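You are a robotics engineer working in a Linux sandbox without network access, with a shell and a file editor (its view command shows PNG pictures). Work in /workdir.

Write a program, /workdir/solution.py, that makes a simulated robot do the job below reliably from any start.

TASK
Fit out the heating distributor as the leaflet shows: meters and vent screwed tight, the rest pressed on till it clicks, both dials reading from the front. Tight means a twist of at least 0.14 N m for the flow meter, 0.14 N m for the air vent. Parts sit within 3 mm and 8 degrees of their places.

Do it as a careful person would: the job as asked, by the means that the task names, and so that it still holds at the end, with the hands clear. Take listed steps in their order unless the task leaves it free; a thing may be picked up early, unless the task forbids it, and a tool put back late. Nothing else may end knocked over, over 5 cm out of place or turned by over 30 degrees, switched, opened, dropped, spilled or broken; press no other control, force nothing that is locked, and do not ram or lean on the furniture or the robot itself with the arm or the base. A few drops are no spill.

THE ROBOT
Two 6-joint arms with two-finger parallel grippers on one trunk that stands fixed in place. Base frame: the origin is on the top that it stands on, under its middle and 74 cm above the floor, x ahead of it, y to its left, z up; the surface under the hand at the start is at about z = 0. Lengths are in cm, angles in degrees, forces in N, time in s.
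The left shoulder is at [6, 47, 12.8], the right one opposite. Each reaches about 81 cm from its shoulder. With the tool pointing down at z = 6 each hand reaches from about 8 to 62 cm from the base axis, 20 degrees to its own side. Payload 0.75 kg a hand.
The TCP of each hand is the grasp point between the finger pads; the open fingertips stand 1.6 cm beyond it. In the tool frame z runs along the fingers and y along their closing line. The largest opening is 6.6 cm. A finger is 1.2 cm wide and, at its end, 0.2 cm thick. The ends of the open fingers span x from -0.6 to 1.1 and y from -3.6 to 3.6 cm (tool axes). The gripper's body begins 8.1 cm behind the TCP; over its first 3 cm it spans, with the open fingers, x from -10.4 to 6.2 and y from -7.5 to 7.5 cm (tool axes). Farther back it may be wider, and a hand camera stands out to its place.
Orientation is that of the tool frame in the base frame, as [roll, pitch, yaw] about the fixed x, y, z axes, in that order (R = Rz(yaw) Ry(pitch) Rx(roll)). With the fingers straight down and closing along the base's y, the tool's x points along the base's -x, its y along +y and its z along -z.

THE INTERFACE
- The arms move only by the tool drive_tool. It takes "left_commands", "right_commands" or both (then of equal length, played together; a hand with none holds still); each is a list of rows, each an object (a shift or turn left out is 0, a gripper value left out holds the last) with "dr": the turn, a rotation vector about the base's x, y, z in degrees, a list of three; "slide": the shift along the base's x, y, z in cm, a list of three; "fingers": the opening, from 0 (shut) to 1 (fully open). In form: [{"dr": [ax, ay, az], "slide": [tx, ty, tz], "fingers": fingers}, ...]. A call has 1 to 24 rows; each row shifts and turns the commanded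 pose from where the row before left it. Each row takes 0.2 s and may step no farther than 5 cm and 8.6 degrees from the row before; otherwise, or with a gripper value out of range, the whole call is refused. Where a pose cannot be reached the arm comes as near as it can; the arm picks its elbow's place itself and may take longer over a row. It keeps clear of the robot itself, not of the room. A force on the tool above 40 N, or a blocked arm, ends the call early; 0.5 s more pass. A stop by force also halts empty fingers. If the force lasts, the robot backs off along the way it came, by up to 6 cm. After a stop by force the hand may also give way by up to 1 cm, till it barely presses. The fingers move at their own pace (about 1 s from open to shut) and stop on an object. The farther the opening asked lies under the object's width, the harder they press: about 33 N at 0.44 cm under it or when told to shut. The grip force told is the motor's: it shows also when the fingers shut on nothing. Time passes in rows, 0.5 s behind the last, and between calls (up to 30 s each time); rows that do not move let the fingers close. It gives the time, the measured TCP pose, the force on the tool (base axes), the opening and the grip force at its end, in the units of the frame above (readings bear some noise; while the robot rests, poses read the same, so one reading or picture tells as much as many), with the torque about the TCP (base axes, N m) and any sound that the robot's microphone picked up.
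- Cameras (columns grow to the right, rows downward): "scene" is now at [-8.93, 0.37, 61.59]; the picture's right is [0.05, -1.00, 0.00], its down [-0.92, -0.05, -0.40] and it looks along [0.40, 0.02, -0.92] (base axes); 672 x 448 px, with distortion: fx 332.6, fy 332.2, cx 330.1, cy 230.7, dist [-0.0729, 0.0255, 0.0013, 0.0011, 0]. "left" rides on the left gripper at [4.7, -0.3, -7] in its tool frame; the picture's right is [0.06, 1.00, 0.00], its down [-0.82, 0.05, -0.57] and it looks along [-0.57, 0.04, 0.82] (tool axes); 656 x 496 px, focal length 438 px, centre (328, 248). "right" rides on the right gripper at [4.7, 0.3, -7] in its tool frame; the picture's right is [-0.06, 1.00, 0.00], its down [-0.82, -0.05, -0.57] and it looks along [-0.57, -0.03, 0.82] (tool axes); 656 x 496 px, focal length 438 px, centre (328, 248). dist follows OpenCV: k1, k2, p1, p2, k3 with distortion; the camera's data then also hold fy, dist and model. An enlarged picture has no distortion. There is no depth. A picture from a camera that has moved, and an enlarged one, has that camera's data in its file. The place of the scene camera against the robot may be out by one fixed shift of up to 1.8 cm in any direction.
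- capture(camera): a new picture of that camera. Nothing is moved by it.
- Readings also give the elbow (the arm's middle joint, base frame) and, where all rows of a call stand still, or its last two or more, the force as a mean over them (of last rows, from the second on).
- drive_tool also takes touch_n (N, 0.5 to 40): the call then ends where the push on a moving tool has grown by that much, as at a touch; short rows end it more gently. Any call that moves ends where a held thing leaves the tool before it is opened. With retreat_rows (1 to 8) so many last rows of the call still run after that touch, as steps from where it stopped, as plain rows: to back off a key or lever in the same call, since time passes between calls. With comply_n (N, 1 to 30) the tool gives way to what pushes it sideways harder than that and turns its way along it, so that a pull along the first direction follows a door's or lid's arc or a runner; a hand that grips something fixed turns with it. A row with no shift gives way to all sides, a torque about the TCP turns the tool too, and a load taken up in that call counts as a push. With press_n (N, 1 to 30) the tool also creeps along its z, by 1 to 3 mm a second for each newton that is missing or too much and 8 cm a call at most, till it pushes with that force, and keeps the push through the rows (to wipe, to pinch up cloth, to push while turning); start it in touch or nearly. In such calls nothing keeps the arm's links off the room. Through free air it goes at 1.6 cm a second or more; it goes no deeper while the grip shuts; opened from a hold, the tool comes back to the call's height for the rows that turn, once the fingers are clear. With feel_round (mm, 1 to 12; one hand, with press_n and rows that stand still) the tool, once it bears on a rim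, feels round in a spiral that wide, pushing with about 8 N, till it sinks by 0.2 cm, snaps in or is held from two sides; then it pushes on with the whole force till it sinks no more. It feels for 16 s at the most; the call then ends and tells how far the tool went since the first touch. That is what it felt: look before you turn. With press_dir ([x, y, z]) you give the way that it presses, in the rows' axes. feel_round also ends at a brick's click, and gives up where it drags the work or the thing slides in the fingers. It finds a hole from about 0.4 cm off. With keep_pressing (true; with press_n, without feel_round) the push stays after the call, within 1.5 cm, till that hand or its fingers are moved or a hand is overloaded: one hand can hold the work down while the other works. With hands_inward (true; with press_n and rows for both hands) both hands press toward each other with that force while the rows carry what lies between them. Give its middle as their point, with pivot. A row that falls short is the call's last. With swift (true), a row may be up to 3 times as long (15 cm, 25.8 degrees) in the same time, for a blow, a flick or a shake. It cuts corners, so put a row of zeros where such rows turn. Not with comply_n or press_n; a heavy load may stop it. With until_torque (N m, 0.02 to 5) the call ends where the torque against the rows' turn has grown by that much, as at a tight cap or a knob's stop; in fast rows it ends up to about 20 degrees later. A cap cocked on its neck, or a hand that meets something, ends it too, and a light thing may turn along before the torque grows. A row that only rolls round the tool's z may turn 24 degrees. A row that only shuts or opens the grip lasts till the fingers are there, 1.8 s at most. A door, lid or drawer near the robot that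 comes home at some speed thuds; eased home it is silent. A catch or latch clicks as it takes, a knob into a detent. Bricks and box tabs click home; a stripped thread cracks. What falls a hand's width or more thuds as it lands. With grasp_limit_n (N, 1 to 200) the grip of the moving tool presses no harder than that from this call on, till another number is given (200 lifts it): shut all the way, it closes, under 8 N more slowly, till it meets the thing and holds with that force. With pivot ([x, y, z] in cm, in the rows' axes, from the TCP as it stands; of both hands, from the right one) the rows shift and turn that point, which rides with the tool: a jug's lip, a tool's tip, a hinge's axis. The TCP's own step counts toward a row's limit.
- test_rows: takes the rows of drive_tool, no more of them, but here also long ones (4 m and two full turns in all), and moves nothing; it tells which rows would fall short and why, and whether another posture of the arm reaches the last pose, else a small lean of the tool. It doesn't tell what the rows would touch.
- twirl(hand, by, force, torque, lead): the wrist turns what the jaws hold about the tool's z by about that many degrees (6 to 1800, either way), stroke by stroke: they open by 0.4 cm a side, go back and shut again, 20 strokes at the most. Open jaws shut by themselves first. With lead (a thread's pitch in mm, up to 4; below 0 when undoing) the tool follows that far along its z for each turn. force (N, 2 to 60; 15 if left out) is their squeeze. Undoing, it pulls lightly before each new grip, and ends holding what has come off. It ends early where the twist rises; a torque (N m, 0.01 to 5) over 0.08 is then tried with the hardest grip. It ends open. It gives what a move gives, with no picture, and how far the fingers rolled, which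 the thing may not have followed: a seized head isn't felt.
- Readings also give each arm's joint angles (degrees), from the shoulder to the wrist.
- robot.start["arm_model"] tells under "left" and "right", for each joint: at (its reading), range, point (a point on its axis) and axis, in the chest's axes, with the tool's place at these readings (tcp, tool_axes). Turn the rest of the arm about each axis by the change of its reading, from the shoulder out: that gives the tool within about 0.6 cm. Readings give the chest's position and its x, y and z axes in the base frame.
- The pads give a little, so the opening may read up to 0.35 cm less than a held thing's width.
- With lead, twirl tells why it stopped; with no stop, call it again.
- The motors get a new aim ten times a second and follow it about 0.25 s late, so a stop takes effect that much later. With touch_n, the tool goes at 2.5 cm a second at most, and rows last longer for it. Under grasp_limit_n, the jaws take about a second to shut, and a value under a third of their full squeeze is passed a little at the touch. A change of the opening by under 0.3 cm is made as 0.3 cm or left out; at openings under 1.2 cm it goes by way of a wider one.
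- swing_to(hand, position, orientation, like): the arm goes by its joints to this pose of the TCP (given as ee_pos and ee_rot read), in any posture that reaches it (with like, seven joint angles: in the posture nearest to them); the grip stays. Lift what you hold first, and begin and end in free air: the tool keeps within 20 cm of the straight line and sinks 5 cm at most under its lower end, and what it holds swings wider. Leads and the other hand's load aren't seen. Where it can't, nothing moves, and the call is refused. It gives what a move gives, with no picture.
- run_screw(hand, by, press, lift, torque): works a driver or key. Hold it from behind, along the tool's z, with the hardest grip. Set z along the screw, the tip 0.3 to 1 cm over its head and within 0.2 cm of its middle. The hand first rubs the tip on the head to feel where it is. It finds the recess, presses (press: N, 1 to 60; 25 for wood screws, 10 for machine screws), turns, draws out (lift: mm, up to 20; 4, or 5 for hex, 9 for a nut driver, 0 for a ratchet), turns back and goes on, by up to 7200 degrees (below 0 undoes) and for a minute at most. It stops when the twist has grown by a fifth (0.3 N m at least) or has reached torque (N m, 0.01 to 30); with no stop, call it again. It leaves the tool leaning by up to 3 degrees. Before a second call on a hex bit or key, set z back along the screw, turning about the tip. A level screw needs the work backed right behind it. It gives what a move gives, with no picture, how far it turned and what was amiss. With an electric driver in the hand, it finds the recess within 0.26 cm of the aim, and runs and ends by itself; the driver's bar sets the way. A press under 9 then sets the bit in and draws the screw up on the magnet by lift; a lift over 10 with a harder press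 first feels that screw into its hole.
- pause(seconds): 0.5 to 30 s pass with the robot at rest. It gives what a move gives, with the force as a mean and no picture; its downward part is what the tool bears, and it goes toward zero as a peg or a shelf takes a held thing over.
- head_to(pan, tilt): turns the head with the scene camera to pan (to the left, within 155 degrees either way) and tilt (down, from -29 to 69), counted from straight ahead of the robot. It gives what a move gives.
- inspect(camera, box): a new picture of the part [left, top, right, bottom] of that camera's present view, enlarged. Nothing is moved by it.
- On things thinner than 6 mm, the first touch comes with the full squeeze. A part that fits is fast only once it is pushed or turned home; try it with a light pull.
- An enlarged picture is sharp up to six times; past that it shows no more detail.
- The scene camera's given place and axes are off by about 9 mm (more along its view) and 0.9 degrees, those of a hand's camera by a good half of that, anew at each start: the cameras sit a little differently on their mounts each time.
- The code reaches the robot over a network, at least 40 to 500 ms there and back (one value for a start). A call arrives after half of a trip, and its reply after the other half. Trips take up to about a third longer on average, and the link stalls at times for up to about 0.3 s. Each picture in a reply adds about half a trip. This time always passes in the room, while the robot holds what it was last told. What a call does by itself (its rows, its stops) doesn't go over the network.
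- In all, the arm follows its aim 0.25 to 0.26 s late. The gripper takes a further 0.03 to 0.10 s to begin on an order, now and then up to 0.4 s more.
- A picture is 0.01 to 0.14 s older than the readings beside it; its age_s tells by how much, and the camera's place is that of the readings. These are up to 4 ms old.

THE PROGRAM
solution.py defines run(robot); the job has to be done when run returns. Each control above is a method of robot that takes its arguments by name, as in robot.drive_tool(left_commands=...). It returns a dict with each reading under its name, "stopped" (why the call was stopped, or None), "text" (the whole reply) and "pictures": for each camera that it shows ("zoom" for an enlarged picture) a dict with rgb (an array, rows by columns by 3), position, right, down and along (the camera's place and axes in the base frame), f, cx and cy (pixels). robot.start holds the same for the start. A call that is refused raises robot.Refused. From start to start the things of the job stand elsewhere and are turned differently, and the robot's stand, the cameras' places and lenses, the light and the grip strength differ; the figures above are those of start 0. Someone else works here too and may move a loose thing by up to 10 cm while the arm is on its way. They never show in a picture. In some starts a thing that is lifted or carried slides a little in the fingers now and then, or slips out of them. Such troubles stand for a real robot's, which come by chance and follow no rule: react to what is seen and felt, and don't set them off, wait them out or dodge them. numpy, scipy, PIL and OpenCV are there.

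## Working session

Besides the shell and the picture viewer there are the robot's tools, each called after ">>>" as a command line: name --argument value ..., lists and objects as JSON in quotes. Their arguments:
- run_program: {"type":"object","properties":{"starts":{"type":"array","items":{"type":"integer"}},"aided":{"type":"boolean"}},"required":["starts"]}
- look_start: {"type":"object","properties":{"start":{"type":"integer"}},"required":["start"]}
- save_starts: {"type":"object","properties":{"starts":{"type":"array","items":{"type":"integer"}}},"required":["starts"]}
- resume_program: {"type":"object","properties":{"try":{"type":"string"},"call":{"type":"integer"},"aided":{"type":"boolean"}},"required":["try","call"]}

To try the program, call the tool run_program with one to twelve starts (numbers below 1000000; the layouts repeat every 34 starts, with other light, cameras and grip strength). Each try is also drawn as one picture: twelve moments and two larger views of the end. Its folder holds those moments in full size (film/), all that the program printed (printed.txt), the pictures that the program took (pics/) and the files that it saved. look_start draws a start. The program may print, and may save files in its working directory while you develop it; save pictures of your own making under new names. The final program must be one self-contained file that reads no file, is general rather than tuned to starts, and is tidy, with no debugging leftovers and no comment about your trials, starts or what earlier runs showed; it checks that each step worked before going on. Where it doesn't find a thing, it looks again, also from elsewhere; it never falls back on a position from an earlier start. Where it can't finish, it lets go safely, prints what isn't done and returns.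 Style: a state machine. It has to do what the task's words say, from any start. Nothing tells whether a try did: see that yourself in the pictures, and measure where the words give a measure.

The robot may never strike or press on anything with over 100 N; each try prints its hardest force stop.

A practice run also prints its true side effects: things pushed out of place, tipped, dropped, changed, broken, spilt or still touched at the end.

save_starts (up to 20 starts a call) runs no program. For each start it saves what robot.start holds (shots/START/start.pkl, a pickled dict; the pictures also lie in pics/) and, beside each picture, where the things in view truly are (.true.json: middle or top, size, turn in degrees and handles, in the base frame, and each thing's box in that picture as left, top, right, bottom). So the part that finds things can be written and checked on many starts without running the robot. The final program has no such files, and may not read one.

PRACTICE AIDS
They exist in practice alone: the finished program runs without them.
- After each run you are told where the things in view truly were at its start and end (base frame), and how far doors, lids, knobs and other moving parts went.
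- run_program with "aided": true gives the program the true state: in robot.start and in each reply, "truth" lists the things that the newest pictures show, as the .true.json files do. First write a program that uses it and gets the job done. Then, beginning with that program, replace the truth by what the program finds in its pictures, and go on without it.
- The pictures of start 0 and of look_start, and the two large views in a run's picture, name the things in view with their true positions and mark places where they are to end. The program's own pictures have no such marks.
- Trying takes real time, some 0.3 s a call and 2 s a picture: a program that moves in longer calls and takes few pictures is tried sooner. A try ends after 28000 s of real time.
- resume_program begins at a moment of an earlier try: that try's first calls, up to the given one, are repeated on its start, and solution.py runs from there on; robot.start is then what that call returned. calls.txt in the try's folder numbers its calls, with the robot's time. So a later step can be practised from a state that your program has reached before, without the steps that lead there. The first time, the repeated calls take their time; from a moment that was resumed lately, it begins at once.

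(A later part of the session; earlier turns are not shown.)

```bash
cd /workdir && cat src/h_planning.py
```

```text
# ------------------------------------------------------------------ planning
# A grasp is the tool's pose in the part's frame. It leans from the part's axis about the line
# that the fingers close along; spun about that axis, it is the same grasp.

LEANS = np.arange(-180, 180, 5.0)
STAND_OFF = 7.0
FINGER_POINTS = np.vstack([lattice(FINGER_CORNERS, (12, 2, 4)),
                           lattice(box((1.2, 2.75), (0.4, 4.2), (-8.1, -4.1)).corners, (2, 4, 3))])
# How wide a gap the fingers leave round a part, how far they then keep from other things, and what that costs.
FINGER_ROOM = ((0.55, 0.4, 0), (0.45, 0.2, 0.5), (0.35, 0, 1.5), (0.2, 0, 3))
SET_DOWN_COST, REGRASP_COST, SPARE_COST, PUT_AWAY_COST = 2.0, 1.2, 2.5, 25.0
# Where parts are set down on their way: within both hands' reach and clear of the post, or off to one side.
SPOT_AREAS = ((20, 0), (15, 0), (19, 8), (19, -8), (13, 9), (13, -9), (24, 22), (24, -22), (31, 35), (31, -35))

Stance = namedtuple("Stance", "cost hand tool opening")
NO_STANCE = Stance(np.inf, None, None, None)


@functools.cache
def body_points(stretch=0.0):
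    """Points round the room that the hand's body passes through as it comes in over this stretch."""
    blocks = [block.corners - np.outer([1, 0] * 4, Z * stretch) for block in HAND_BLOCKS]
    return np.vstack([lattice(corners, 2 + (np.ptp(corners, axis=0) / 2.2).astype(int)) for corners in blocks])


def finger_points(opening):
    points = FINGER_POINTS + Y * opening / 2
    return np.vstack([points, points * [1, -1, 1]])


def backed_off(tool, distance):
    return tool @ pose(-Z * distance)


@functools.cache
def grasps_of(kind, spare=()):
    """The grasps at each lean, for the usual grip or a spare one."""
    height, depth, offset, floor = *(spare or kind.grip[:2]), *kind.grip[2:]
    grasps = pose(Z * height) @ about(1, LEANS) @ POINTING_DOWN @ pose((-offset, 0, depth - FINGERTIP))
    lowest = place_all(grasps, FINGER_CORNERS[:2])[..., 2].min(1)
    grasps[:, 2, 3] += np.maximum(floor - lowest, 0) * (np.abs(LEANS) <= 65)
    return grasps


def strain(hand, tools):
    """What it costs the arm to take up these poses. Stretched out, it can't move finely or push."""
    joints = joints_for(hand, tools)
    margins = joint_margins(joints)
    cost = 2 * np.sum(ramp(margins, 14, 0) ** 2, -1) + np.abs(joints[..., 3]) / 250 + np.abs(joints[..., 5]) / 600
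    cost += 4 * ramp(joints[..., 2], 74, 31) ** 2
    return np.where(margins.min(-1) > 3, cost, np.inf)


def awkwardness(arm, tools):
    """What it costs to come in to these poses: not near the arm's base, nor stretched out, which spoils the view."""
    joints = joints_for(arm.hand, np.array([backed_off(tools, STAND_OFF), tools])) - arm.offsets
    points = place_all(tool_at(arm.hand, joints), GUARDED_POINTS)
    room = np.min(length((points - SHOULDER[arm.hand])[..., :2]) + CONE_TAPER * points[..., 2], (0, -1)) - CONE_RADIUS
    cost = 12 * ramp(room, 1.8, -0.6) ** 2 + 3 * ramp(joints[0, ..., 2], 52, 32) + 2 * ramp(joints[0, ..., 4], 113, 124)
    return np.where(room > -1.2, cost, np.inf)


def crowding(terrain, kind, tools):
    """What the things round the hand cost at these poses, and how far it may open there."""
    cost, opening = np.full(len(tools), np.inf), np.zeros(len(tools))
    left = np.flatnonzero(terrain.headroom(place_all(tools, finger_points(2 * kind.radius + 0.3))) > 0.05)
    body = place_all(tools[left], body_points(STAND_OFF))
    clear = terrain.headroom(body, 0.8) > 0.5
    left, snug = left[clear], 1.5 * ramp(terrain.headroom(body[clear], 1.6), 1.6, 0.4)
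    for gap, margin, price in FINGER_ROOM:
        clear = terrain.headroom(place_all(tools[left], finger_points(2 * (kind.radius + gap))), margin) > 0.05
        cost[left[clear]], opening[left[clear]] = price + snug[clear], 2 * (kind.radius + gap)
        left, snug = left[~clear], snug[~clear]
    sight_line = line((4.7, 0, -7 - STAND_OFF), (0, 0, 0), 0.7)
    return cost + 1.5 * (terrain.headroom(place_all(tools, sight_line)) < 0), opening


def rated(hand, kind, frame, grasps, terrain, step=10):
    """Costs, tool poses and openings for grasps (rows) spun round a part's axis (columns)."""
    tools = frame @ about(2, np.arange(0, 360, step)) @ grasps[:, None]
    slant, cant = angle(tools[..., :3, 2], -Z), np.degrees(np.abs(np.arcsin(np.clip(tools[..., 2, 1], -1, 1))))
    cost, opening = np.where((slant < 76) & (cant < 41), (slant / 40) ** 2 + (cant / 15) ** 2, np.inf), 0 * slant
    live = np.isfinite(cost)
    cost[live] += (strain(hand, tools[live]) + strain(hand, shifted(tools[live], 1.5 * Z))) / 2
    live = np.isfinite(cost)
    if live.any():
        extra, opening[live] = crowding(terrain, kind, tools[live])
        cost[live] += extra
    return cost, tools, opening


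def longest_stroke(hand, cost, tools):
    """The indices of the longest clockwise run of spins that the arm can turn through."""
    joints, count = joints_for(hand, tools), len(tools)
    usable = np.isfinite(cost) & (cost < cost.min() + 2)
    best, run = [], []
    for index in np.arange(2 * count, 0, -1) % count:
        if not usable[index] or (run and np.abs(joints[index] - joints[run[-1]]).max() > 35):
            run = []
        if usable[index]:
            run.append(index)
            best = max(best, run[:], key=len)
    return best[:count]


def driving_costs(hand, kind, seat, terrain):
    """What it costs with each grasp to screw or press a part home."""
    costs = np.full(len(LEANS), np.inf)
    near = np.flatnonzero(np.abs(LEANS) <= (50 if kind in DIALS else 35))
    for index, cost, tools in zip(near, *rated(hand, kind, seat, grasps_of(kind)[near], terrain)[:2]):
        if kind in TURNED:
            stroke = longest_stroke(hand, cost, tools)
            if len(stroke) > (2 if kind in DIALS else 3):
                costs[index] = cost[stroke].mean() + 25 / len(stroke) + (LEANS[index] / 10) ** 2
        else:
            costs[index] = cost.min() + (LEANS[index] / 12) ** 2
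    return costs


def flat_spots(terrain, ground, reach):
    """One place in each area where the ground is flat and bare that far round."""
    ring = np.vstack([about(2, np.arange(0, 360, 10))[:, :3, 0] * radius for radius in line(0, reach, 0.5)])
    for area in SPOT_AREAS:
        points = np.pad(area + grid(*[np.arange(-4.5, 5, 0.75)] * 2).reshape(-1, 2), ((0, 0), (0, 1)))
        points[:, 2] = ground.height(points)
        around = points[:, None] + ring
        flat = (np.abs(terrain.height(around) - points[:, 2:]).max(1) < 0.1) & (points[:, 2] < BOARD_TOP + 0.1)
        if flat.any():
            clutter = np.mean(terrain.height(points[:, None] + 2 * ring * [1, 1, 0]) > BOARD_TOP + 0.1, 1)
            yield points[flat][np.argmin((length(points[:, :2] - area) + 25 * clutter)[flat])]


def resting_poses(kind, terrain, ground, lying):
    """Poses to set a part down in on its way, each with the risk that it doesn't stay so."""
    skin, risk = kind.solid.skin(0.5), 2.0 if kind in THREADED else 0.5 if kind in DIALS else 0.0
    found = [(pose(point), risk) for point in flat_spots(terrain, ground, kind.radius + 1.2)]
    for point in flat_spots(terrain, ground, kind.solid.size + 0.8) if lying else ():
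        for heading in range(0, 360, 30):
            frame = pose(point) @ about(2, heading) @ about(1, 90) @ pose(-Z * kind.grip.height)
            found.append((shifted(frame, Z * (point[2] - place(frame, skin)[:, 2].min())), 1.0))
    return found


def squared_up(grasp):
    """The same grasp, spun so that the fingers close along the part's y."""
    return about(2, 90 - bearing(grasp[:3, 1])) @ grasp


class Plan:
    """The cheapest ways to bring a part of some kind home in one seat, by way of the table if need be.

    Unless it has to `fetch` the part, that rests in the seat already. One that is put `aside` goes only to the table.
    """

    def __init__(self, world, kind, index, fetch, aside=False):
        self.world, self.kind, self.index, self.aside = world, kind, index, aside
        terrain = self.terrain()
        driving = np.array([driving_costs(hand, kind, self.seat, terrain) for hand in HANDS])
        driving -= np.clip(driving.min() - 6, 0, 50)        # what can't be avoided mustn't outweigh what can
        self.driving, self.regrasp = dict(zip(HANDS, driving)), REGRASP_COST + driving.min()
        self.finishing = {hand: np.minimum(self.driving[hand] + (np.inf if kind in TURNED else 0), self.regrasp)
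                          for hand in HANDS}
        self.spots, self.onward = [], {(): self.driving}
        self.spares = kind.spares if fetch else ()
        if fetch:
            self.add_spots(terrain, any(part.pose[2, 2] < 0.5 for part in world.loose(kind)))

    @property
    def seat(self):
        return self.world.seat(self.kind, self.index)

    def terrain(self, part=None):
        return self.world.terrain([part, self.world.seated(self.kind, self.index)])

    def costs_at(self, frame, terrain, spare=(), step=30):
        """What it costs each hand, at each lean, to hold a part at this pose."""
        return np.array([rated(hand, self.kind, frame, grasps_of(self.kind, spare), terrain, step)[0].min(1)
                         for hand in HANDS])

    def direct(self, terrain, spare=()):
        return self.costs_at(self.seat, terrain, spare, 20) + [self.finishing[hand] for hand in HANDS]

    def add_spots(self, terrain, lying):
        """Works out what it costs to go on from each place where a part could be set down."""
        poses = resting_poses(self.kind, terrain, self.world.ground, lying)
        costs = np.reshape([self.costs_at(frame, terrain) for frame, _ in poses], (-1, len(HANDS), len(LEANS)))
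        direct = onward = self.direct(terrain)
        for _ in range(3):
            values = np.add((costs + onward).min((1, 2)), [risk for _, risk in poses]) + SET_DOWN_COST
            by_table = (costs + values[:, None, None]).min(0, initial=np.inf)
            onward = np.minimum(direct, by_table)
        onward = by_table if self.aside else onward
        self.onward[()] = dict(zip(HANDS, np.minimum(onward, PUT_AWAY_COST)))
        self.spots = [(frame, value) for (frame, _), value in zip(poses, values) if np.isfinite(value)]

    def onward_with(self, spare):
        """What it costs each hand, at each lean, to go on with a part that it holds."""
        if spare not in self.onward:
            terrain = self.terrain()
            ways = [self.direct(terrain, spare),
                    *(self.costs_at(frame, terrain, spare) + value for frame, value in self.spots)]
            self.onward[spare] = dict(zip(HANDS, np.minimum(np.min(ways, 0), PUT_AWAY_COST) + SPARE_COST))
        return self.onward[spare]

    def reluctance(self, arm, tools, inertia=0.3):
        """A cost for a change of posture, and for poses like those that have gone wrong or been blocked."""
        cost = inertia * ramp(np.abs(joints_for(arm.hand, backed_off(tools, STAND_OFF)) - arm.joints).max(-1), 5, 40)
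        for tool in self.world.shunned:
            near = length(tools[..., :3, 3] - tool[:3, 3]) < 2.5
            cost += near * ramp(angle(tools[..., :3, 0], tool[:3, 0]), 40, 10)
        for tool in self.world.barred:
            cost[np.abs((tools - tool) * [5, 5, 5, 1]).max((-1, -2)) < 1] = np.inf
        return cost

    def blindness(self, tools):
        """A cost for poses from which the hand's camera sees little of the distributor."""
        ahead = np.sum((tools[..., :3, 3] - self.world.distributor[:3, 3]) * tools[..., :3, 0] * [1, 1, 0], -1)
        return 1.5 * ramp(ahead, -3, -11)

    def best_pick(self, part, arms, inertia=0.3):
        """The cheapest way to take hold of a part, with the cost of all that follows."""
        terrain, frame, best = self.world.terrain([part]), self.world.grasp_frame(part), NO_STANCE
        for spare in [(), *self.spares]:
            for hand, arm in arms.items():
                cost, tools, opening = rated(hand, self.kind, frame, grasps_of(self.kind, spare), terrain)
                if cost.min() + SPARE_COST * bool(spare) < best.cost:
                    cost += self.onward_with(spare)[hand][:, None] + self.reluctance(arm, tools, inertia)
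                    if part.seat is None:
                        cost += awkwardness(arm, tools)
                    index = np.unravel_index(cost.argmin(), cost.shape)
                    best = Stance(cost[index], hand, tools[index], opening[index]) if cost[index] < best.cost else best
            if best.cost < 9:
                break
        return best

    def best_drop(self, part, arm, grasp, seat_allowed=True):
        """The stance at the cheapest place for a held part, and whether that is the seat."""
        terrain, choices = self.terrain(part), []
        targets = [(self.seat, self.finishing[arm.hand][nearest_lean(grasp)], True)] if seat_allowed else []
        tips = place(grasp, finger_points(2 * self.kind.radius))
        for frame, value in self.spots:
            if terrain.headroom(place(frame, self.kind.solid.skin(0.5)), 0.8) > -0.1:
                short = np.clip(0.15 - terrain.headroom(place(frame, tips)), 0, 0.6)
                targets.append((shifted(frame, short * Z), value + 3 * short, False))
        for frame, value, is_seat in targets:
            (cost,), (tools,), (opening,) = rated(arm.hand, self.kind, frame, grasp[None], terrain)
            cost += value + self.reluctance(arm, tools) + is_seat * self.blindness(tools)
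            best = cost.argmin()
            choices.append((Stance(cost[best], arm.hand, tools[best], opening[best]), is_seat))
        return min(choices, key=lambda choice: choice[0].cost, default=(NO_STANCE, False))

    def any_drop(self, part, arm, grasp):
        """A stance to let a held part go just over bare ground, however it then comes to lie."""
        terrain, reach = self.terrain(part), self.kind.solid.size + 1
        held = place(inverse(grasp), self.kind.solid.skin(0.5))
        middle, points = held.mean(0), np.vstack([held, finger_points(arm.opening + 1)])
        spins, leans = np.arange(0, 360, 20.0), np.arange(-40, 41, 10.0)
        turns = (about(2, spins) @ about(1, leans)[:, None] @ POINTING_DOWN @ pose(-middle)).reshape(-1, 4, 4)
        tools = np.array([pose(point) @ turns for point in flat_spots(terrain, self.world.ground, reach)])
        tools[..., 2, 3] += 0.1 - terrain.headroom(place_all(tools, points))
        tilts = angle((tools @ inverse(grasp))[..., :3, 2], Z)
        cost = strain(arm.hand, tools) + np.abs(tilts[..., None] - self.kind.tilts[0]).min(-1) / 10
        cost += tools[..., 2, 3] + 20 * (terrain.headroom(place_all(tools, body_points()), 0.8) < 0.5)
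        best = np.unravel_index(cost.argmin(), cost.shape)
        return Stance(cost[best], arm.hand, tools[best], 2 * self.kind.radius + 1)

    def best_stroke(self, part):
        """The hand, the grasp, the clockwise run of spins and the opening to turn a seated part with."""
        hand = min(HANDS, key=lambda hand: self.driving[hand].min())
        grasp = grasps_of(self.kind)[self.driving[hand].argmin()]
        (cost,), (tools,), (opening,) = rated(hand, self.kind, self.seat, grasp[None], self.terrain(part))
        run = longest_stroke(hand, cost, tools)
        return hand, grasp, 10.0 * (run[0] - np.arange(len(run))), opening[run].min()


def on_top(kind, seat, tool):
    """The tool's pose, turned like this one, with its fingertips on a part that is home."""
    tip = (0.35 - 0.35 * np.clip(tool[2, 0] / 0.15, -1, 1), 0, FINGERTIP)
    return shifted(tool, place(seat, kind.tread[1] * Z) - place(tool, tip))


def nearest_lean(grasp):
    return np.abs(wrap(LEANS - np.degrees(np.arctan2(grasp[2, 0], -grasp[2, 2])))).argmin()


def way(hand, joints, goal, points, terrain):
    """A path of joint angles to a tool pose that keeps these points of the hand clear, as low as may be."""
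    start, choices = tool_at(hand, joints), []
    for height, detour in itertools.product((0, 5, 8, 11, 14, 17, 20, 24, 28), (False, True)):
        up, over = (shifted(tool, Z * max(0, height - place(tool, points)[:, 2].min())) for tool in (start, goal))
        stops = [joints_toward(hand, up), joints_toward(hand, over)]
        if detour:
            middle = (stops[0] + stops[1]) / 2
            bent = joints_for(hand, pose((*SHOULDER[hand][:2], height + 4)) @ pose(36 * X) @ POINTING_DOWN)
            stops.insert(1, np.r_[middle[0], bent[1:5], middle[5]])
        trail = np.vstack([line(a, b, 2.5) for a, b in zip(stops, stops[1:])])
        room = terrain.headroom(place_all(tool_at(hand, trail), points), 1.4).min()
        choices.append((room, [*straight(hand, start, up), *stops[1:], *straight(hand, over, goal)]))
        if room > 1.5:
            break
    return max(choices, key=lambda choice: choice[0])[1]


def looking_at(hand, point, distance, spin=0, lean=0):
    """A tool pose from which the hand's camera sees a point, leaning outward."""
    facing = pose(point) @ about(2, bearing(np.subtract(point, SHOULDER[hand])) + spin) @ about(1, -lean)
    return within_reach(hand, facing @ POINTING_DOWN @ pose((0.3 * distance - 4.7, 0, 7 - 0.95 * distance)))
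```

```bash
cd /workdir && cat src/i_job.py | head -330
```

```text
# ------------------------------------------------------------------- the job

PARKED = {hand: pose((26, SHOULDER[hand][1], 26)) @ POINTING_DOWN for hand in HANDS}
FIRM_GRIP, LIGHT_GRIP = 200, 7      # N
SCREW_GRIP = 26                     # N; this grip slips at a twist that is tight but safe
TIGHT = 0.23                        # N m as read: the 0.14 asked for, and the wrist's own friction
LEAD, THREAD = 0.15 / 360, 1080     # cm for each degree, and degrees until a thread is home
PECKS = [(0, 0, 0)] * 3 + [0.09 * about(2, spin)[:3, 0] for spin in (0, 180, 90, 270)]
MOST_SETBACKS = 20                  # for one seat, since a part of its kind last went home
# Where each hand looks when a part is missing: a point on its own side, and the spin and the lean of the hand.
TOUR = (((46, 44), 0, 0), ((47, 26), 0, 0), ((43, 7), 0, 0), ((24, 8), 0, 0), ((10, 22), 0, 0), ((28, 30), 0, 0),
        ((30, 52), 0, 0), ((47, 44), 160, 0), ((49, 24), 160, -12), ((48, 9), 160, -22), ((30, 30), 160, 0))


class Job:
    """The state machine. Each state is a method that returns the next one."""

    def __init__(self, robot):
        self.robot = robot
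        self.calibration = Calibration(robot.start)
        self.world = World(self.calibration)
        self.arms = {hand: Arm(robot, hand, self.calibration) for hand in HANDS}
        self.arm = self.arms["left"]        # the one at work; the other is parked
        self.task = None                    # the kind and the seat that are being worked on
        self.plan = self.part = self.stance = None
        self.grasp = None                   # the tool's pose in the frame of the part that it holds
        self.stroke = None                  # the grasp and the run of spins that a part is turned with
        self.setbacks = Counter()
        self.searched = set()               # the kinds that the whole table has been searched for

    def run(self):
        state = self.get_bearings
        while state:
            try:
                self.heed_pops()
                state = state()
            except (Mishap, self.robot.Refused, ValueError, IndexError) as mishap:
                state = self.after(state, mishap)

    def after(self, state, mishap):
        print(f"{state.__name__}: {mishap}")
        self.setbacks[self.task] += 1
        if self.setbacks[self.task] > MOST_SETBACKS + 4:
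            return self.report if state == self.finish else self.finish
        if self.stance and self.stance.tool is not None:
            self.world.shunned.append(self.stance.tool)
            if isinstance(mishap, Blocked) and state in (self.approach, self.carry):
                self.world.barred.append(self.stance.tool)
        if self.task is None:
            return self.get_bearings
        return self.come_away if isinstance(mishap, Missed) else self.recover

    def heed_pops(self):
        """What has popped off under the hand is no longer home."""
        clipped = [part for part in self.world.parts if part.home and part.kind not in THREADED]
        if self.arm.clicks < 0 and clipped:
            min(clipped, key=lambda part: length((self.world.pose_of(part) - self.arm.tool)[:2, 3])).home = False
        self.arm.clicks = max(self.arm.clicks, 0)

    # ---- means

    def travel(self, goal, opening=None):
        """Takes the hand and what it holds over everything else to a pose."""
        arm = self.arm
        points = [body_points(), finger_points(max(arm.opening, opening or 0))[::2]]
        if self.grasp is not None:
            points.append(place(inverse(self.grasp), self.part.kind.solid.skin(1.0)))
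        terrain = self.world.terrain([self.part] if self.grasp is not None else [])
        for _ in range(3):
            path = way(arm.hand, arm.joints, goal, np.vstack(points), terrain)
            arm.follow(path, opening)
            if arm.miss(tool_at(arm.hand, path[-1])) < 4:
                return
        raise Blocked(f"the {arm.hand} hand doesn't get to its goal")

    def park(self):
        if self.arm.miss(PARKED[self.arm.hand]) > 4:
            self.travel(PARKED[self.arm.hand])

    def use(self, hand):
        if hand != self.arm.hand:
            self.park()
            self.arm = self.arms[hand]

    def look(self):
        view = self.arm.look()
        self.follow_part()
        self.world.prepare(view)
        return view

    def scene(self, pan=0):
        """A sharp view of the whole table from the head."""
        self.robot.head_to(pan=pan, tilt=62)
        whole = self.robot.capture(camera="scene")["pictures"]["scene"]
        tiles = [self.robot.inspect(camera="scene", box=[left, top, left + 224, top + 149])["pictures"]["zoom"]
                 for top in (80, 229) for left in (0, 224, 448)]
        return self.calibration.view(mosaic(whole, tiles), "scene", camera_pose(whole))

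    def survey(self):
        """Takes stock of the whole table from the head."""
        self.park()
        view = self.scene()
        if not self.world.prepare(view):
            self.calibration.loosen(DISTRIBUTOR, 2)
            self.world.prepare(view)
        self.world.follow_bench(view)
        self.world.survey(view)

    def is_holding(self):
        return self.grasp is not None and self.arm.opening > 0.35

    def check_hold(self, view, slack):
        """Sees how the part lies in the fingers, and tells whether that shows. It may have slid by `slack` cm."""
        arm, part = self.arm, self.part
        if not self.is_holding():
            raise Mishap(f"the {part.kind.name} isn't between the fingers")
        frame = self.world.spot_held(view, part, arm.tool, self.grasp, slack)
        if frame is not None:
            self.grasp = squared_up(inverse(frame) @ arm.tool)
            self.follow_part()
        return frame is not None

    def follow_part(self):
        if self.grasp is not None and self.part.seat is None:
            self.part.pose = self.arm.tool @ inverse(self.grasp)

    def close_on(self, goal, frame, force):
        """Takes hold of the part, whose pose is `frame`, with the tool at the goal."""
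        arm, kind = self.arm, self.part.kind
        if arm.miss(goal) > 4:
            arm.settle(backed_off(goal, 3), 0.25, upright=0.4)
        if arm.miss(goal) > 1:
            arm.glide(backed_off(goal, 0.9))
            arm.glide(goal, pace=0.4)
        arm.settle(goal, 0.6, 1)
        if arm.miss(goal) > 0.6:
            raise Mishap("something is in the fingers' way")
        arm.settle(goal, 0.13)
        tool = arm.tool
        arm.fingers(0, grasp_limit_n=force)
        if not 2 * (kind.neck or kind.radius) - 0.45 < arm.opening < 2 * kind.radius + 0.15:
            raise Missed(f"the fingers didn't close on the {kind.name}")
        self.grasp = squared_up(inverse(frame) @ tool)
        if self.part.seat is None:
            self.grasp[1, 3] = 0

    def draw_off(self, goal, frame):
        """Lifts the part from its seat, with a grip too light to pull what is under it along if that will do."""
        arm, part = self.arm, self.part
        self.close_on(goal, frame, LIGHT_GRIP * (1 + part.tugs))
        part.seat, part.tugs = None, part.tugs + 1
        arm.glide(shifted(arm.tool, (part.kind.mouth + 0.4) * Z), pace=0.15, free=False)
        self.check_hold(self.look(), 0.5)
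        if self.world.seat_at(part.kind, part.pose)[1] < part.kind.mouth:
            raise Mishap(f"the {part.kind.name} sticks on its seat")
        part.balked, part.tugs, self.grasp[1, 3] = False, 0, 0
        arm.fingers(0, grasp_limit_n=FIRM_GRIP)

    def let_go(self, seat=None):
        """Opens the hand, backs off and looks."""
        arm, part = self.arm, self.part
        frame, part.seat = arm.tool @ inverse(self.grasp), seat
        part.pose = tidied(part.kind, frame) if seat is None else inverse(self.world.distributor) @ frame
        if seat is not None:
            part.pose[2, 3] -= min(rise_of(part), 0)
        self.grasp = None
        arm.fingers(self.stance.opening)
        arm.glide(backed_off(arm.tool, 1.5), backed_off(arm.tool, STAND_OFF))
        return self.look()

    def back_off(self):
        """Opens the empty hand and draws it back from the part."""
        if self.part in self.world.parts:
            self.arm.fingers(max(self.arm.opening, 2 * self.part.kind.radius + 0.8))
            self.arm.glide(backed_off(self.arm.tool, 5), pace=0.5)

    def over_seat(self, rise):
        """The tool's pose with the held part square over its seat, spun as the stance has it."""
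        seat = self.plan.seat
        spin = bearing(seat[:3, :3].T @ self.stance.tool[:3, 1]) - 90
        return seat @ pose(Z * rise) @ about(2, spin) @ self.grasp

    def offset(self):
        """Where the held part is, as seen from its seat."""
        return (inverse(self.plan.seat) @ self.arm.tool @ inverse(self.grasp))[:3, 3]

    def bear_down(self, goal, forces, enough):
        """Pushes on the part over its seat, harder and harder, until that is enough."""
        for force in forces:
            with suppress(Overload):
                self.arm.push(goal, -force * Z, place(self.plan.seat, self.part.kind.grip.height * Z))
            if enough():
                break

    def check_seated(self, view):
        """Looks at a part that was let go on its seat, and tells whether it may still be about."""
        seen = self.world.spot(view, self.part, SEATED, afresh=True)
        self.setbacks[self.task] += self.part.seat is None
        return seen or not self.world.is_gone(view, self.part)

    def come_to(self, tool):
        """Hovers over the seated part and looks at it. Gives the view if the part is in its seat."""
        self.travel(backed_off(tool, STAND_OFF - 2), self.stance.opening)
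        view = self.look()
        return view if self.check_seated(view) and self.part.seat is not None else None

    def sweep(self, frame, grasp, start, end, lead=0.0, **options):
        """Spins the hand about a part's axis."""
        spins = line(start, end, 7.4)[1:]
        self.arm.follow([joints_toward(self.arm.hand, frame @ pose(Z * lead * (spin - start)) @ about(2, spin) @ grasp)
                         for spin in spins], **options)

    def misturn(self, view):
        """By how much the seated dial has to be turned to read from the front, or None."""
        frame = faced(view, self.part.kind, self.world.pose_of(self.part))
        return None if frame is None else wrap(bearing(self.plan.seat[:3, 0]) - bearing(frame[:3, 0]))

    def open_tasks(self):
        """The seats that are to be filled next: those of the first kind in the leaflet that has any left."""
        world = self.world
        tasks = [(kind, index) for kind in KINDS for index in range(len(kind.seats))
                 if world.is_ready(kind, index) and not world.is_home(kind, index)
                 and self.setbacks[kind, index] <= MOST_SETBACKS]
        return [task for task in tasks if task[0] is tasks[0][0]]

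    def next_task(self, tasks, stray):
        """For a stray part the seat that it was tried in least; else one begun, or the farthest from the supply."""
        world = self.world
        if stray:
            return min((task for task in tasks if task[0] is stray.kind), default=(stray.kind, stray.seat),
                       key=lambda task: (stray.refused.count(task[1]), world.seated(*task) not in (None, stray)))
        begun = [task for task in tasks if world.seated(*task)] or [task for task in tasks if task == self.task]
        if begun:
            return begun[0]
        supply = SHOULDER["left" if sum(part.pose[1, 3] for part in world.loose(tasks[0][0])) > 0 else "right"]
        return max(tasks, key=lambda task: length(world.seat(*task)[:3, 3] - supply))

    # ---- states

    def get_bearings(self):
        """Finds the furniture and the parts, and learns the errors of cameras and joints."""
        world = self.world
        for hand, arm in self.arms.items():
            self.calibration.see_fingers(self.robot.start["pictures"][hand], hand)
            arm.follow([joints_for(hand, PARKED[hand])])
        for pan in (0, 12, -12):
            scene = self.scene(pan)
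            if world.find_sites(scene):
                break
        else:
            print("The distributor can't be found.")
            return self.report
        world.survey(scene)
        for hand, side in zip(HANDS, (1, -1)):
            self.use(hand)
            middle = world.distributor[:3, 3] + 8 * Z
            for shift, distance, spin, lean in (((0, 5), 25, 0, 10), ((0, 7), 20, 45, 0), ((-2, 3), 20, -40, 20)):
                self.travel(looking_at(hand, middle + (shift[0], side * shift[1], 0), distance, spin, lean))
                world.learn_sites(self.arm.look())
            self.travel(looking_at(hand, (30, side * 32, 1), 32))
            world.learn_sites(self.arm.look())
        scene.camera = self.calibration.camera(*scene.source)
        world.learn_sites(scene)
        world.find_leaflet(scene)
        world.parts.clear()
        world.survey(scene)
        return self.choose

    def choose(self):
        """Takes up the next seat in the leaflet's order, and the part that is easiest to bring there."""
        world = self.world
        for arm in self.arms.values():
            arm.clicks = 0
        if self.task and world.is_home(*self.task):
            for index in range(len(self.task[0].seats)):
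                self.setbacks[self.task[0], index] = 0
        tasks, stray = self.open_tasks(), next(filter(world.is_astray, world.parts), None)
        if not tasks and not stray:
            return self.finish
        self.task = kind, index = self.next_task(tasks, stray)
        seated = world.seated(kind, index)
        parts = [stray or seated] if stray or seated else world.loose(kind)
        if not parts or not (stray or seated) and world.missing(kind) > 0 and kind not in self.searched:
            return self.search
        fetch = bool(stray or not seated)
        self.plan = Plan(world, kind, index, fetch, aside=fetch and seated not in (None, stray))
        stances = {part: self.plan.best_pick(part, self.arms) for part in parts}
        self.part = min(parts, key=lambda part: min(stances[part].cost, 99) - part.trust - world.urgency(part)
                        + world.mismatch(part, index))
        self.stance = stances[self.part]
        if np.isinf(self.stance.cost):
            return self.make_room
        if fetch:
            return self.approach
        return self.turn if kind in TURNED else self.press_on_top

    def search(self):
        """Looks for the missing parts from the head, and then with the hands from all over the table."""
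        world, kind = self.world, self.task[0]
        self.survey()
        sides = list(zip(HANDS, (1, -1)))[::1 if kind in (METER, *HOOPS) else -1]
        for (hand, side), ((x, y), spin, lean) in itertools.product(sides, TOUR):
            if world.missing(kind) <= 0:
                return self.choose
            self.use(hand)
            self.travel(looking_at(hand, (x, side * y, 1), 30, side * spin, lean), FULL_OPENING)
            world.fill_in(self.look())
        self.searched.add(kind)
        if not world.loose(kind):
            world.blanks.clear()
            self.setbacks[self.task] += 5
        return self.choose

    def make_room(self):
        """Looks closely at a part that the hands can't get at, and takes up a loose one that lies in the way."""
        world, part = self.world, self.part
        self.setbacks[self.task] += 2
        middle = world.middle_of(part)
        self.use(min(HANDS, key=lambda hand: length(middle - SHOULDER[hand])))
        self.travel(looking_at(self.arm.hand, middle, 24, 50 * np.sin(self.setbacks[self.task])), FULL_OPENING)
        view = self.look()
        if not world.spot(view, part, ROUGHLY, afresh=True):
            return self.lost
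        world.check_neighbours(view, part)
        if np.isinf(self.plan.best_pick(part, self.arms).cost):
            for other in world.neighbours(part, 9):
                plan = Plan(world, other.kind, 0, fetch=True, aside=True)
                stance = plan.best_pick(other, self.arms)
                if np.isfinite(stance.cost):
                    self.plan, self.part, self.stance = plan, other, stance
```

```bash
cd /workdir && cat src/i_job.py | tail -n +331
```

```text
                    return self.approach
        return self.choose

    def approach(self):
        """Hovers over the part and looks at it from near by."""
        for inertia in (0.4, 1.5, 4, 8):
            self.use(self.stance.hand)
            self.travel(backed_off(self.stance.tool, STAND_OFF), self.stance.opening)
            view = self.look()
            if not self.world.spot(view, self.part, ROUGHLY, afresh=True):
                self.world.shunned.append(self.stance.tool)
                return self.lost
            self.world.check_neighbours(view, self.part)
            self.stance = self.plan.best_pick(self.part, self.arms, inertia)
            if np.isinf(self.stance.cost):
                break
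            if self.stance.hand == self.arm.hand and self.arm.miss(backed_off(self.stance.tool, STAND_OFF)) < 2:
                return self.pick
        raise Mishap(f"no way to take hold of this {self.part.kind.name}")

    def lost(self):
        """Gives up a part that isn't where it was thought to be, and looks for it near by and from the head."""
        world, kind = self.world, self.part.kind
        world.forget(self.part)
        self.part = None
        self.setbacks[self.task] += 0.7
        world.fill_in(self.look())
        if world.missing(kind) > 0:
            self.survey()
        return self.choose

    def pick(self):
        """Takes hold of the part and lifts it. One that slides far in the fingers is set down again."""
        arm, world, part = self.arm, self.world, self.part
        before = world.grasp_frame(part)
        arm.glide(backed_off(self.stance.tool, STAND_OFF - 1), backed_off(self.stance.tool, 3),
                  opening=self.stance.opening)
        view, grip = self.look(), part.kind.grip.height * Z
        seen = world.spot(view, part, NEARLY) or world.spot(view, part, ROUGHLY, afresh=True)
        frame = world.grasp_frame(part)
        if not seen or length(place(frame - before, grip)) > 1.5 or angle(frame[:3, 2], before[:3, 2]) > 15:
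            raise Mishap(f"the {part.kind.name} isn't where it was")
        change = pose(place(frame, grip), turn_between(before[:3, 2], frame[:3, 2])) @ pose(-place(before, grip))
        was_loose, lift = part.seat is None, max(3, part.kind.entry - 1)
        if was_loose:
            self.close_on(change @ self.stance.tool, frame, FIRM_GRIP)
        else:
            self.draw_off(change @ self.stance.tool, frame)
        arm.glide(shifted(arm.tool, lift * Z), pace=0.5)
        view, expected = self.look(), world.middle_of(part)
        self.check_hold(view, 0.2)
        slid = expected[2] - world.middle_of(part)[2]
        if was_loose and slid > 1.5:
            self.stance = self.stance._replace(tool=shifted(arm.tool, min(slid - lift, 0) * Z))
            return self.set_down
        return self.carry

    def carry(self):
        """Brings the held part over its seat, or over a place on the table to take it anew from."""
        kind, seen = self.part.kind, True
        allowed = self.task in self.open_tasks() and not self.plan.aside
        for attempt in range(4):
            stance, is_seat = self.plan.best_drop(self.part, self.arm, self.grasp, allowed)
            if np.isinf(stance.cost):
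                break
            self.stance, over = stance, shifted(stance.tool, Z * (kind.entry + 1.5 if is_seat else 2.5))
            if attempt and self.arm.miss(over) < 1.5:
                if is_seat and not seen and self.setbacks[self.task] < 3:
                    break
                return self.perch if is_seat else self.set_down
            self.travel(over)
            seen = self.check_hold(self.look(), 0.35)
        return self.put_away

    def put_away(self):
        """Brings a part that can't go on as it is held over some bare place."""
        self.setbacks[self.task] += 1
        self.stance = self.plan.any_drop(self.part, self.arm, self.grasp)
        self.travel(shifted(self.stance.tool, 2.5 * Z))
        return self.set_down

    def set_down(self):
        goal = self.stance.tool
        self.arm.glide(shifted(goal, 0.6 * Z))
        self.arm.settle(shifted(goal, 0.5 * Z), 0.2, 2)
        self.arm.glide(shifted(goal, -0.2 * Z), pace=0.2, free=False)
        self.setbacks[self.task] += 0.6
        return self.choose if self.world.spot(self.let_go(), self.part, ROUGHLY, afresh=True) else self.lost

    def perch(self):
        """Lowers the held part into its seat, lifting it and aiming again if it lands on the rim."""
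        def is_in():
            return self.offset()[2] < kind.perch

        arm, kind = self.arm, self.part.kind
        if self.offset()[2] > kind.entry:
            arm.settle(self.over_seat(kind.entry + 0.6), 0.25, upright=0.4)
        for aside in PECKS:
            arm.glide(shifted(self.over_seat(kind.mouth + 0.45), aside))
            self.check_hold(self.look(), 0.15)
            if arm.clicks < 0:
                raise Mishap(f"something has popped off under the {kind.name}")
            arm.settle(shifted(self.over_seat(kind.mouth + 0.3), aside), 0.08, upright=0.35)
            with suppress(Overload):
                arm.glide(shifted(self.over_seat(kind.mouth - 0.65), aside), pace=0.2, free=False)
                if self.offset()[2] < kind.mouth - (0.05 if kind.tread else 0.2):
                    arm.glide(self.over_seat(kind.perch - 0.55), pace=0.2, free=False)
                    if not is_in():
                        self.bear_down(self.over_seat(kind.perch - 0.3), (2, 4, 7, 11) if kind.tread else (2, 4), is_in)
            if is_in():
                self.check_hold(self.look(), 0.15)
                if self.offset()[2] < kind.perch + 0.15 or arm.clicked:
                    break
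        else:
            raise Mishap(f"the {kind.name} doesn't go into its seat")
        if arm.clicked and kind.tread or self.plan.finishing[arm.hand][nearest_lean(self.grasp)] < self.plan.regrasp:
            return self.press
        return self.choose if self.check_seated(self.let_go(self.plan.index)) else self.lost

    def press(self):
        """Pushes the held part straight down until it clicks, as hard as the grip allows."""
        arm = self.arm
        self.bear_down(self.over_seat(0.05), (6, 11, 16, 19), lambda: arm.clicked or self.offset()[2] < -0.25)
        if self.offset()[2] > self.part.kind.mouth:
            raise Mishap(f"the {self.part.kind.name} has come out of its seat")
        return self.pressed(self.let_go(self.plan.index))

    def press_on_top(self):
        """Pushes a part that rests in its seat home with the fingertips."""
        part, kind = self.part, self.part.kind
        self.use(self.stance.hand)
        arm = self.arm
        if not self.come_to(shifted(on_top(kind, self.plan.seat, self.stance.tool), rise_of(part) * Z)):
            return self.lost if part.seat is not None else self.choose
        goal = on_top(kind, self.plan.seat, self.stance.tool)
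        rise = max(rise_of(part), 0) + kind.radius * np.sin(np.radians(angle(part.pose[:3, 2], Z)))
        over = shifted(goal, max(rise + 0.5, kind.mouth + 0.4 - kind.tread[1]) * Z)
        for _ in range(3):
            arm.glide(shifted(over, 0.5 * Z), opening=2 * kind.tread[0])
            arm.settle(over, 0.12, upright=0.4)
            arm.glide(shifted(goal, -0.2 * Z), pace=0.2, free=False)
            if arm.tool[2, 3] - goal[2, 3] < rise + 0.55:
                break
        self.bear_down(goal, range(12, 33 if part.seat in part.refused else 25, 4), lambda: arm.clicked)
        part.home = arm.clicked
        if not part.home:
            part.balked, part.refused = kind is ACTUATOR or part.seat in part.refused, (*part.refused, part.seat)
            self.world.shunned.append(self.stance.tool)
        arm.glide(shifted(arm.tool, Z), backed_off(goal, STAND_OFF), pace=0.5)
        arm.fingers(self.stance.opening)
        part.pose = pose(kind.seats[part.seat])
        return self.pressed(self.look())

    def pressed(self, view):
        """A part is home if it has clicked and isn't seen to stand proud."""
        part, seen = self.part, self.check_seated(view)
        part.home = self.arm.clicked and part.seat is not None and rise_of(part) < 0.45
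        if not part.home:
            self.setbacks[self.task] += 1.5
        return self.choose if seen or part.home else self.lost

    def turn(self):
        """Prepares to turn a part that rests in its seat."""
        hand, grasp, spins, opening = self.plan.best_stroke(self.part)
        self.use(hand)
        self.stroke = grasp, spins
        self.stance = Stance(0, hand, self.world.grasp_frame(self.part) @ about(2, spins[0]) @ grasp, opening)
        return self.screw if self.part.kind in THREADED else self.face

    def screw(self):
        """Screws the part in stroke by stroke, until the fingers slip on it at a tight twist."""
        arm, part, (grasp, spins) = self.arm, self.part, self.stroke
        if not self.come_to(self.stance.tool):
            return self.lost if part.seat is not None else self.choose
        rise, tight = np.clip(rise_of(part), 0, part.kind.perch), 0
        while tight < 2:
            if part.turned > 2.5 * THREAD:
                part.turned = 0
                raise Mishap(f"the {part.kind.name} doesn't get tight")
            frame, spin = self.plan.seat @ pose(Z * rise), spins[0]
            self.close_on(frame @ about(2, spin) @ grasp, frame, SCREW_GRIP + 6 * (part.turned > 1.4 * THREAD))
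            held = about(2, -spin) @ inverse(frame) @ arm.tool
            while spin > spins[-1] and tight < 2:
                step = min(20 if tight else 30 if part.turned > THREAD - 130 else 80, spin - spins[-1])
                self.sweep(self.plan.seat @ pose(Z * (rise - 0.1)), held, spin, spin - step, LEAD, free=False)
                spin, rise, part.turned = spin - step, max(rise - LEAD * step, 0), part.turned + step
                tight = tight + 1 if arm.torque[2] > TIGHT else 0
                if length(self.offset()[:2]) > 0.28:
                    break
            if tight < 2:
                self.grasp = None
                arm.fingers(self.stance.opening)
                self.sweep(self.plan.seat @ pose(Z * rise), grasp, spin, spins[0])
                self.look()
        self.check_seated(self.let_go(part.seat))
        part.home = part.seat is not None and rise_of(part) < (0.45 if part.turned > 0.7 * THREAD else 0.3)
        if not part.home:
            raise Mishap(f"the {part.kind.name} is tight but not home")
        return self.choose

    def face(self):
        """Turns a dial in its socket until it reads from the front, and keeps hold of it."""
        arm, part, (grasp, spins) = self.arm, self.part, self.stroke
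        middle, half = spins.mean(), np.ptp(spins) / 2
        spin = middle
        for _ in range(8 + int(90 / half)):
            view = self.come_to(self.world.grasp_frame(part) @ about(2, spin) @ grasp)
            if not view:
                return self.lost if part.seat is not None else self.choose
            wrong = self.misturn(view)
            if wrong is None:
                spin = middle + half * (0.6 if spin <= middle else -0.6)
                continue
            step = np.clip(wrong, -2 * half, 2 * half)
            start = np.clip(middle - step / 2, middle - half, middle + half)
            frame = self.world.grasp_frame(part)
            self.sweep(frame, backed_off(grasp, STAND_OFF - 2), spin, start)
            self.close_on(frame @ about(2, start) @ grasp, frame, FIRM_GRIP)
            held, spin = about(2, -start) @ inverse(frame) @ arm.tool, start + step
            self.sweep(frame, held, start, spin, free=False)
            part.pose = inverse(self.world.distributor) @ arm.tool @ inverse(self.grasp)
            rest, seen = wrong - step, self.misturn(self.look())
            if abs(wrong) < 5 or abs(rest) < 4 and seen is not None and abs(seen - rest) < 5:
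                self.stance = self.stance._replace(tool=frame @ about(2, rest) @ inverse(frame) @ arm.tool)
                return self.press
            self.let_go(part.seat)
        part.balked = True
        raise Mishap(f"the {part.kind.name} can't be turned to the front")

    def recover(self):
        """Gets the hand clear after a mishap, and takes stock."""
        arm, part = self.arm, self.part
        if not self.is_holding():
            dropped, self.grasp = self.grasp is not None and part.seat is None, None
            self.back_off()
            if dropped:
                return self.lost
            if self.setbacks[self.task] > 4:
                self.survey()
            return self.choose
        self.check_hold(self.look(), 0.5)
        frame = arm.tool @ inverse(self.grasp)
        seat, rise = self.world.seat_at(part.kind, frame)
        if rise < (part.kind.mouth if part.balked else part.kind.perch + 0.15):
            view = self.let_go(seat)
            return self.pressed(view) if part.kind.tread else self.choose
        part.pose, part.seat, part.balked = frame, None, False
        arm.glide(shifted(arm.tool, Z * max(1, part.kind.entry + 1 - rise)), pace=0.5)
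        self.check_hold(self.look(), 0.5)
        return self.carry if self.setbacks[self.task] % 4 < 3 else self.put_away

    def come_away(self):
        """Backs off from a part that the fingers have missed, and looks whether it is there."""
        self.back_off()
        return self.choose if self.world.spot(self.look(), self.part, ROUGHLY, afresh=True) else self.lost

    def finish(self):
        """Sets down what is still held and takes both hands clear."""
        if self.is_holding():
            if self.part.seat is None:
                self.put_away()
                self.arm.glide(self.stance.tool, pace=0.2, free=False)
            self.let_go(self.part.seat)
        self.park()
        return self.report

    def report(self):
        undone = [f"{kind.name} {index + 1}" for kind in KINDS for index in range(len(kind.seats))
                  if not self.world.is_home(kind, index)]
        print("Not done: " + ", ".join(undone) if undone else "The distributor is fitted out.")


def run(robot):
    Job(robot).run()
```

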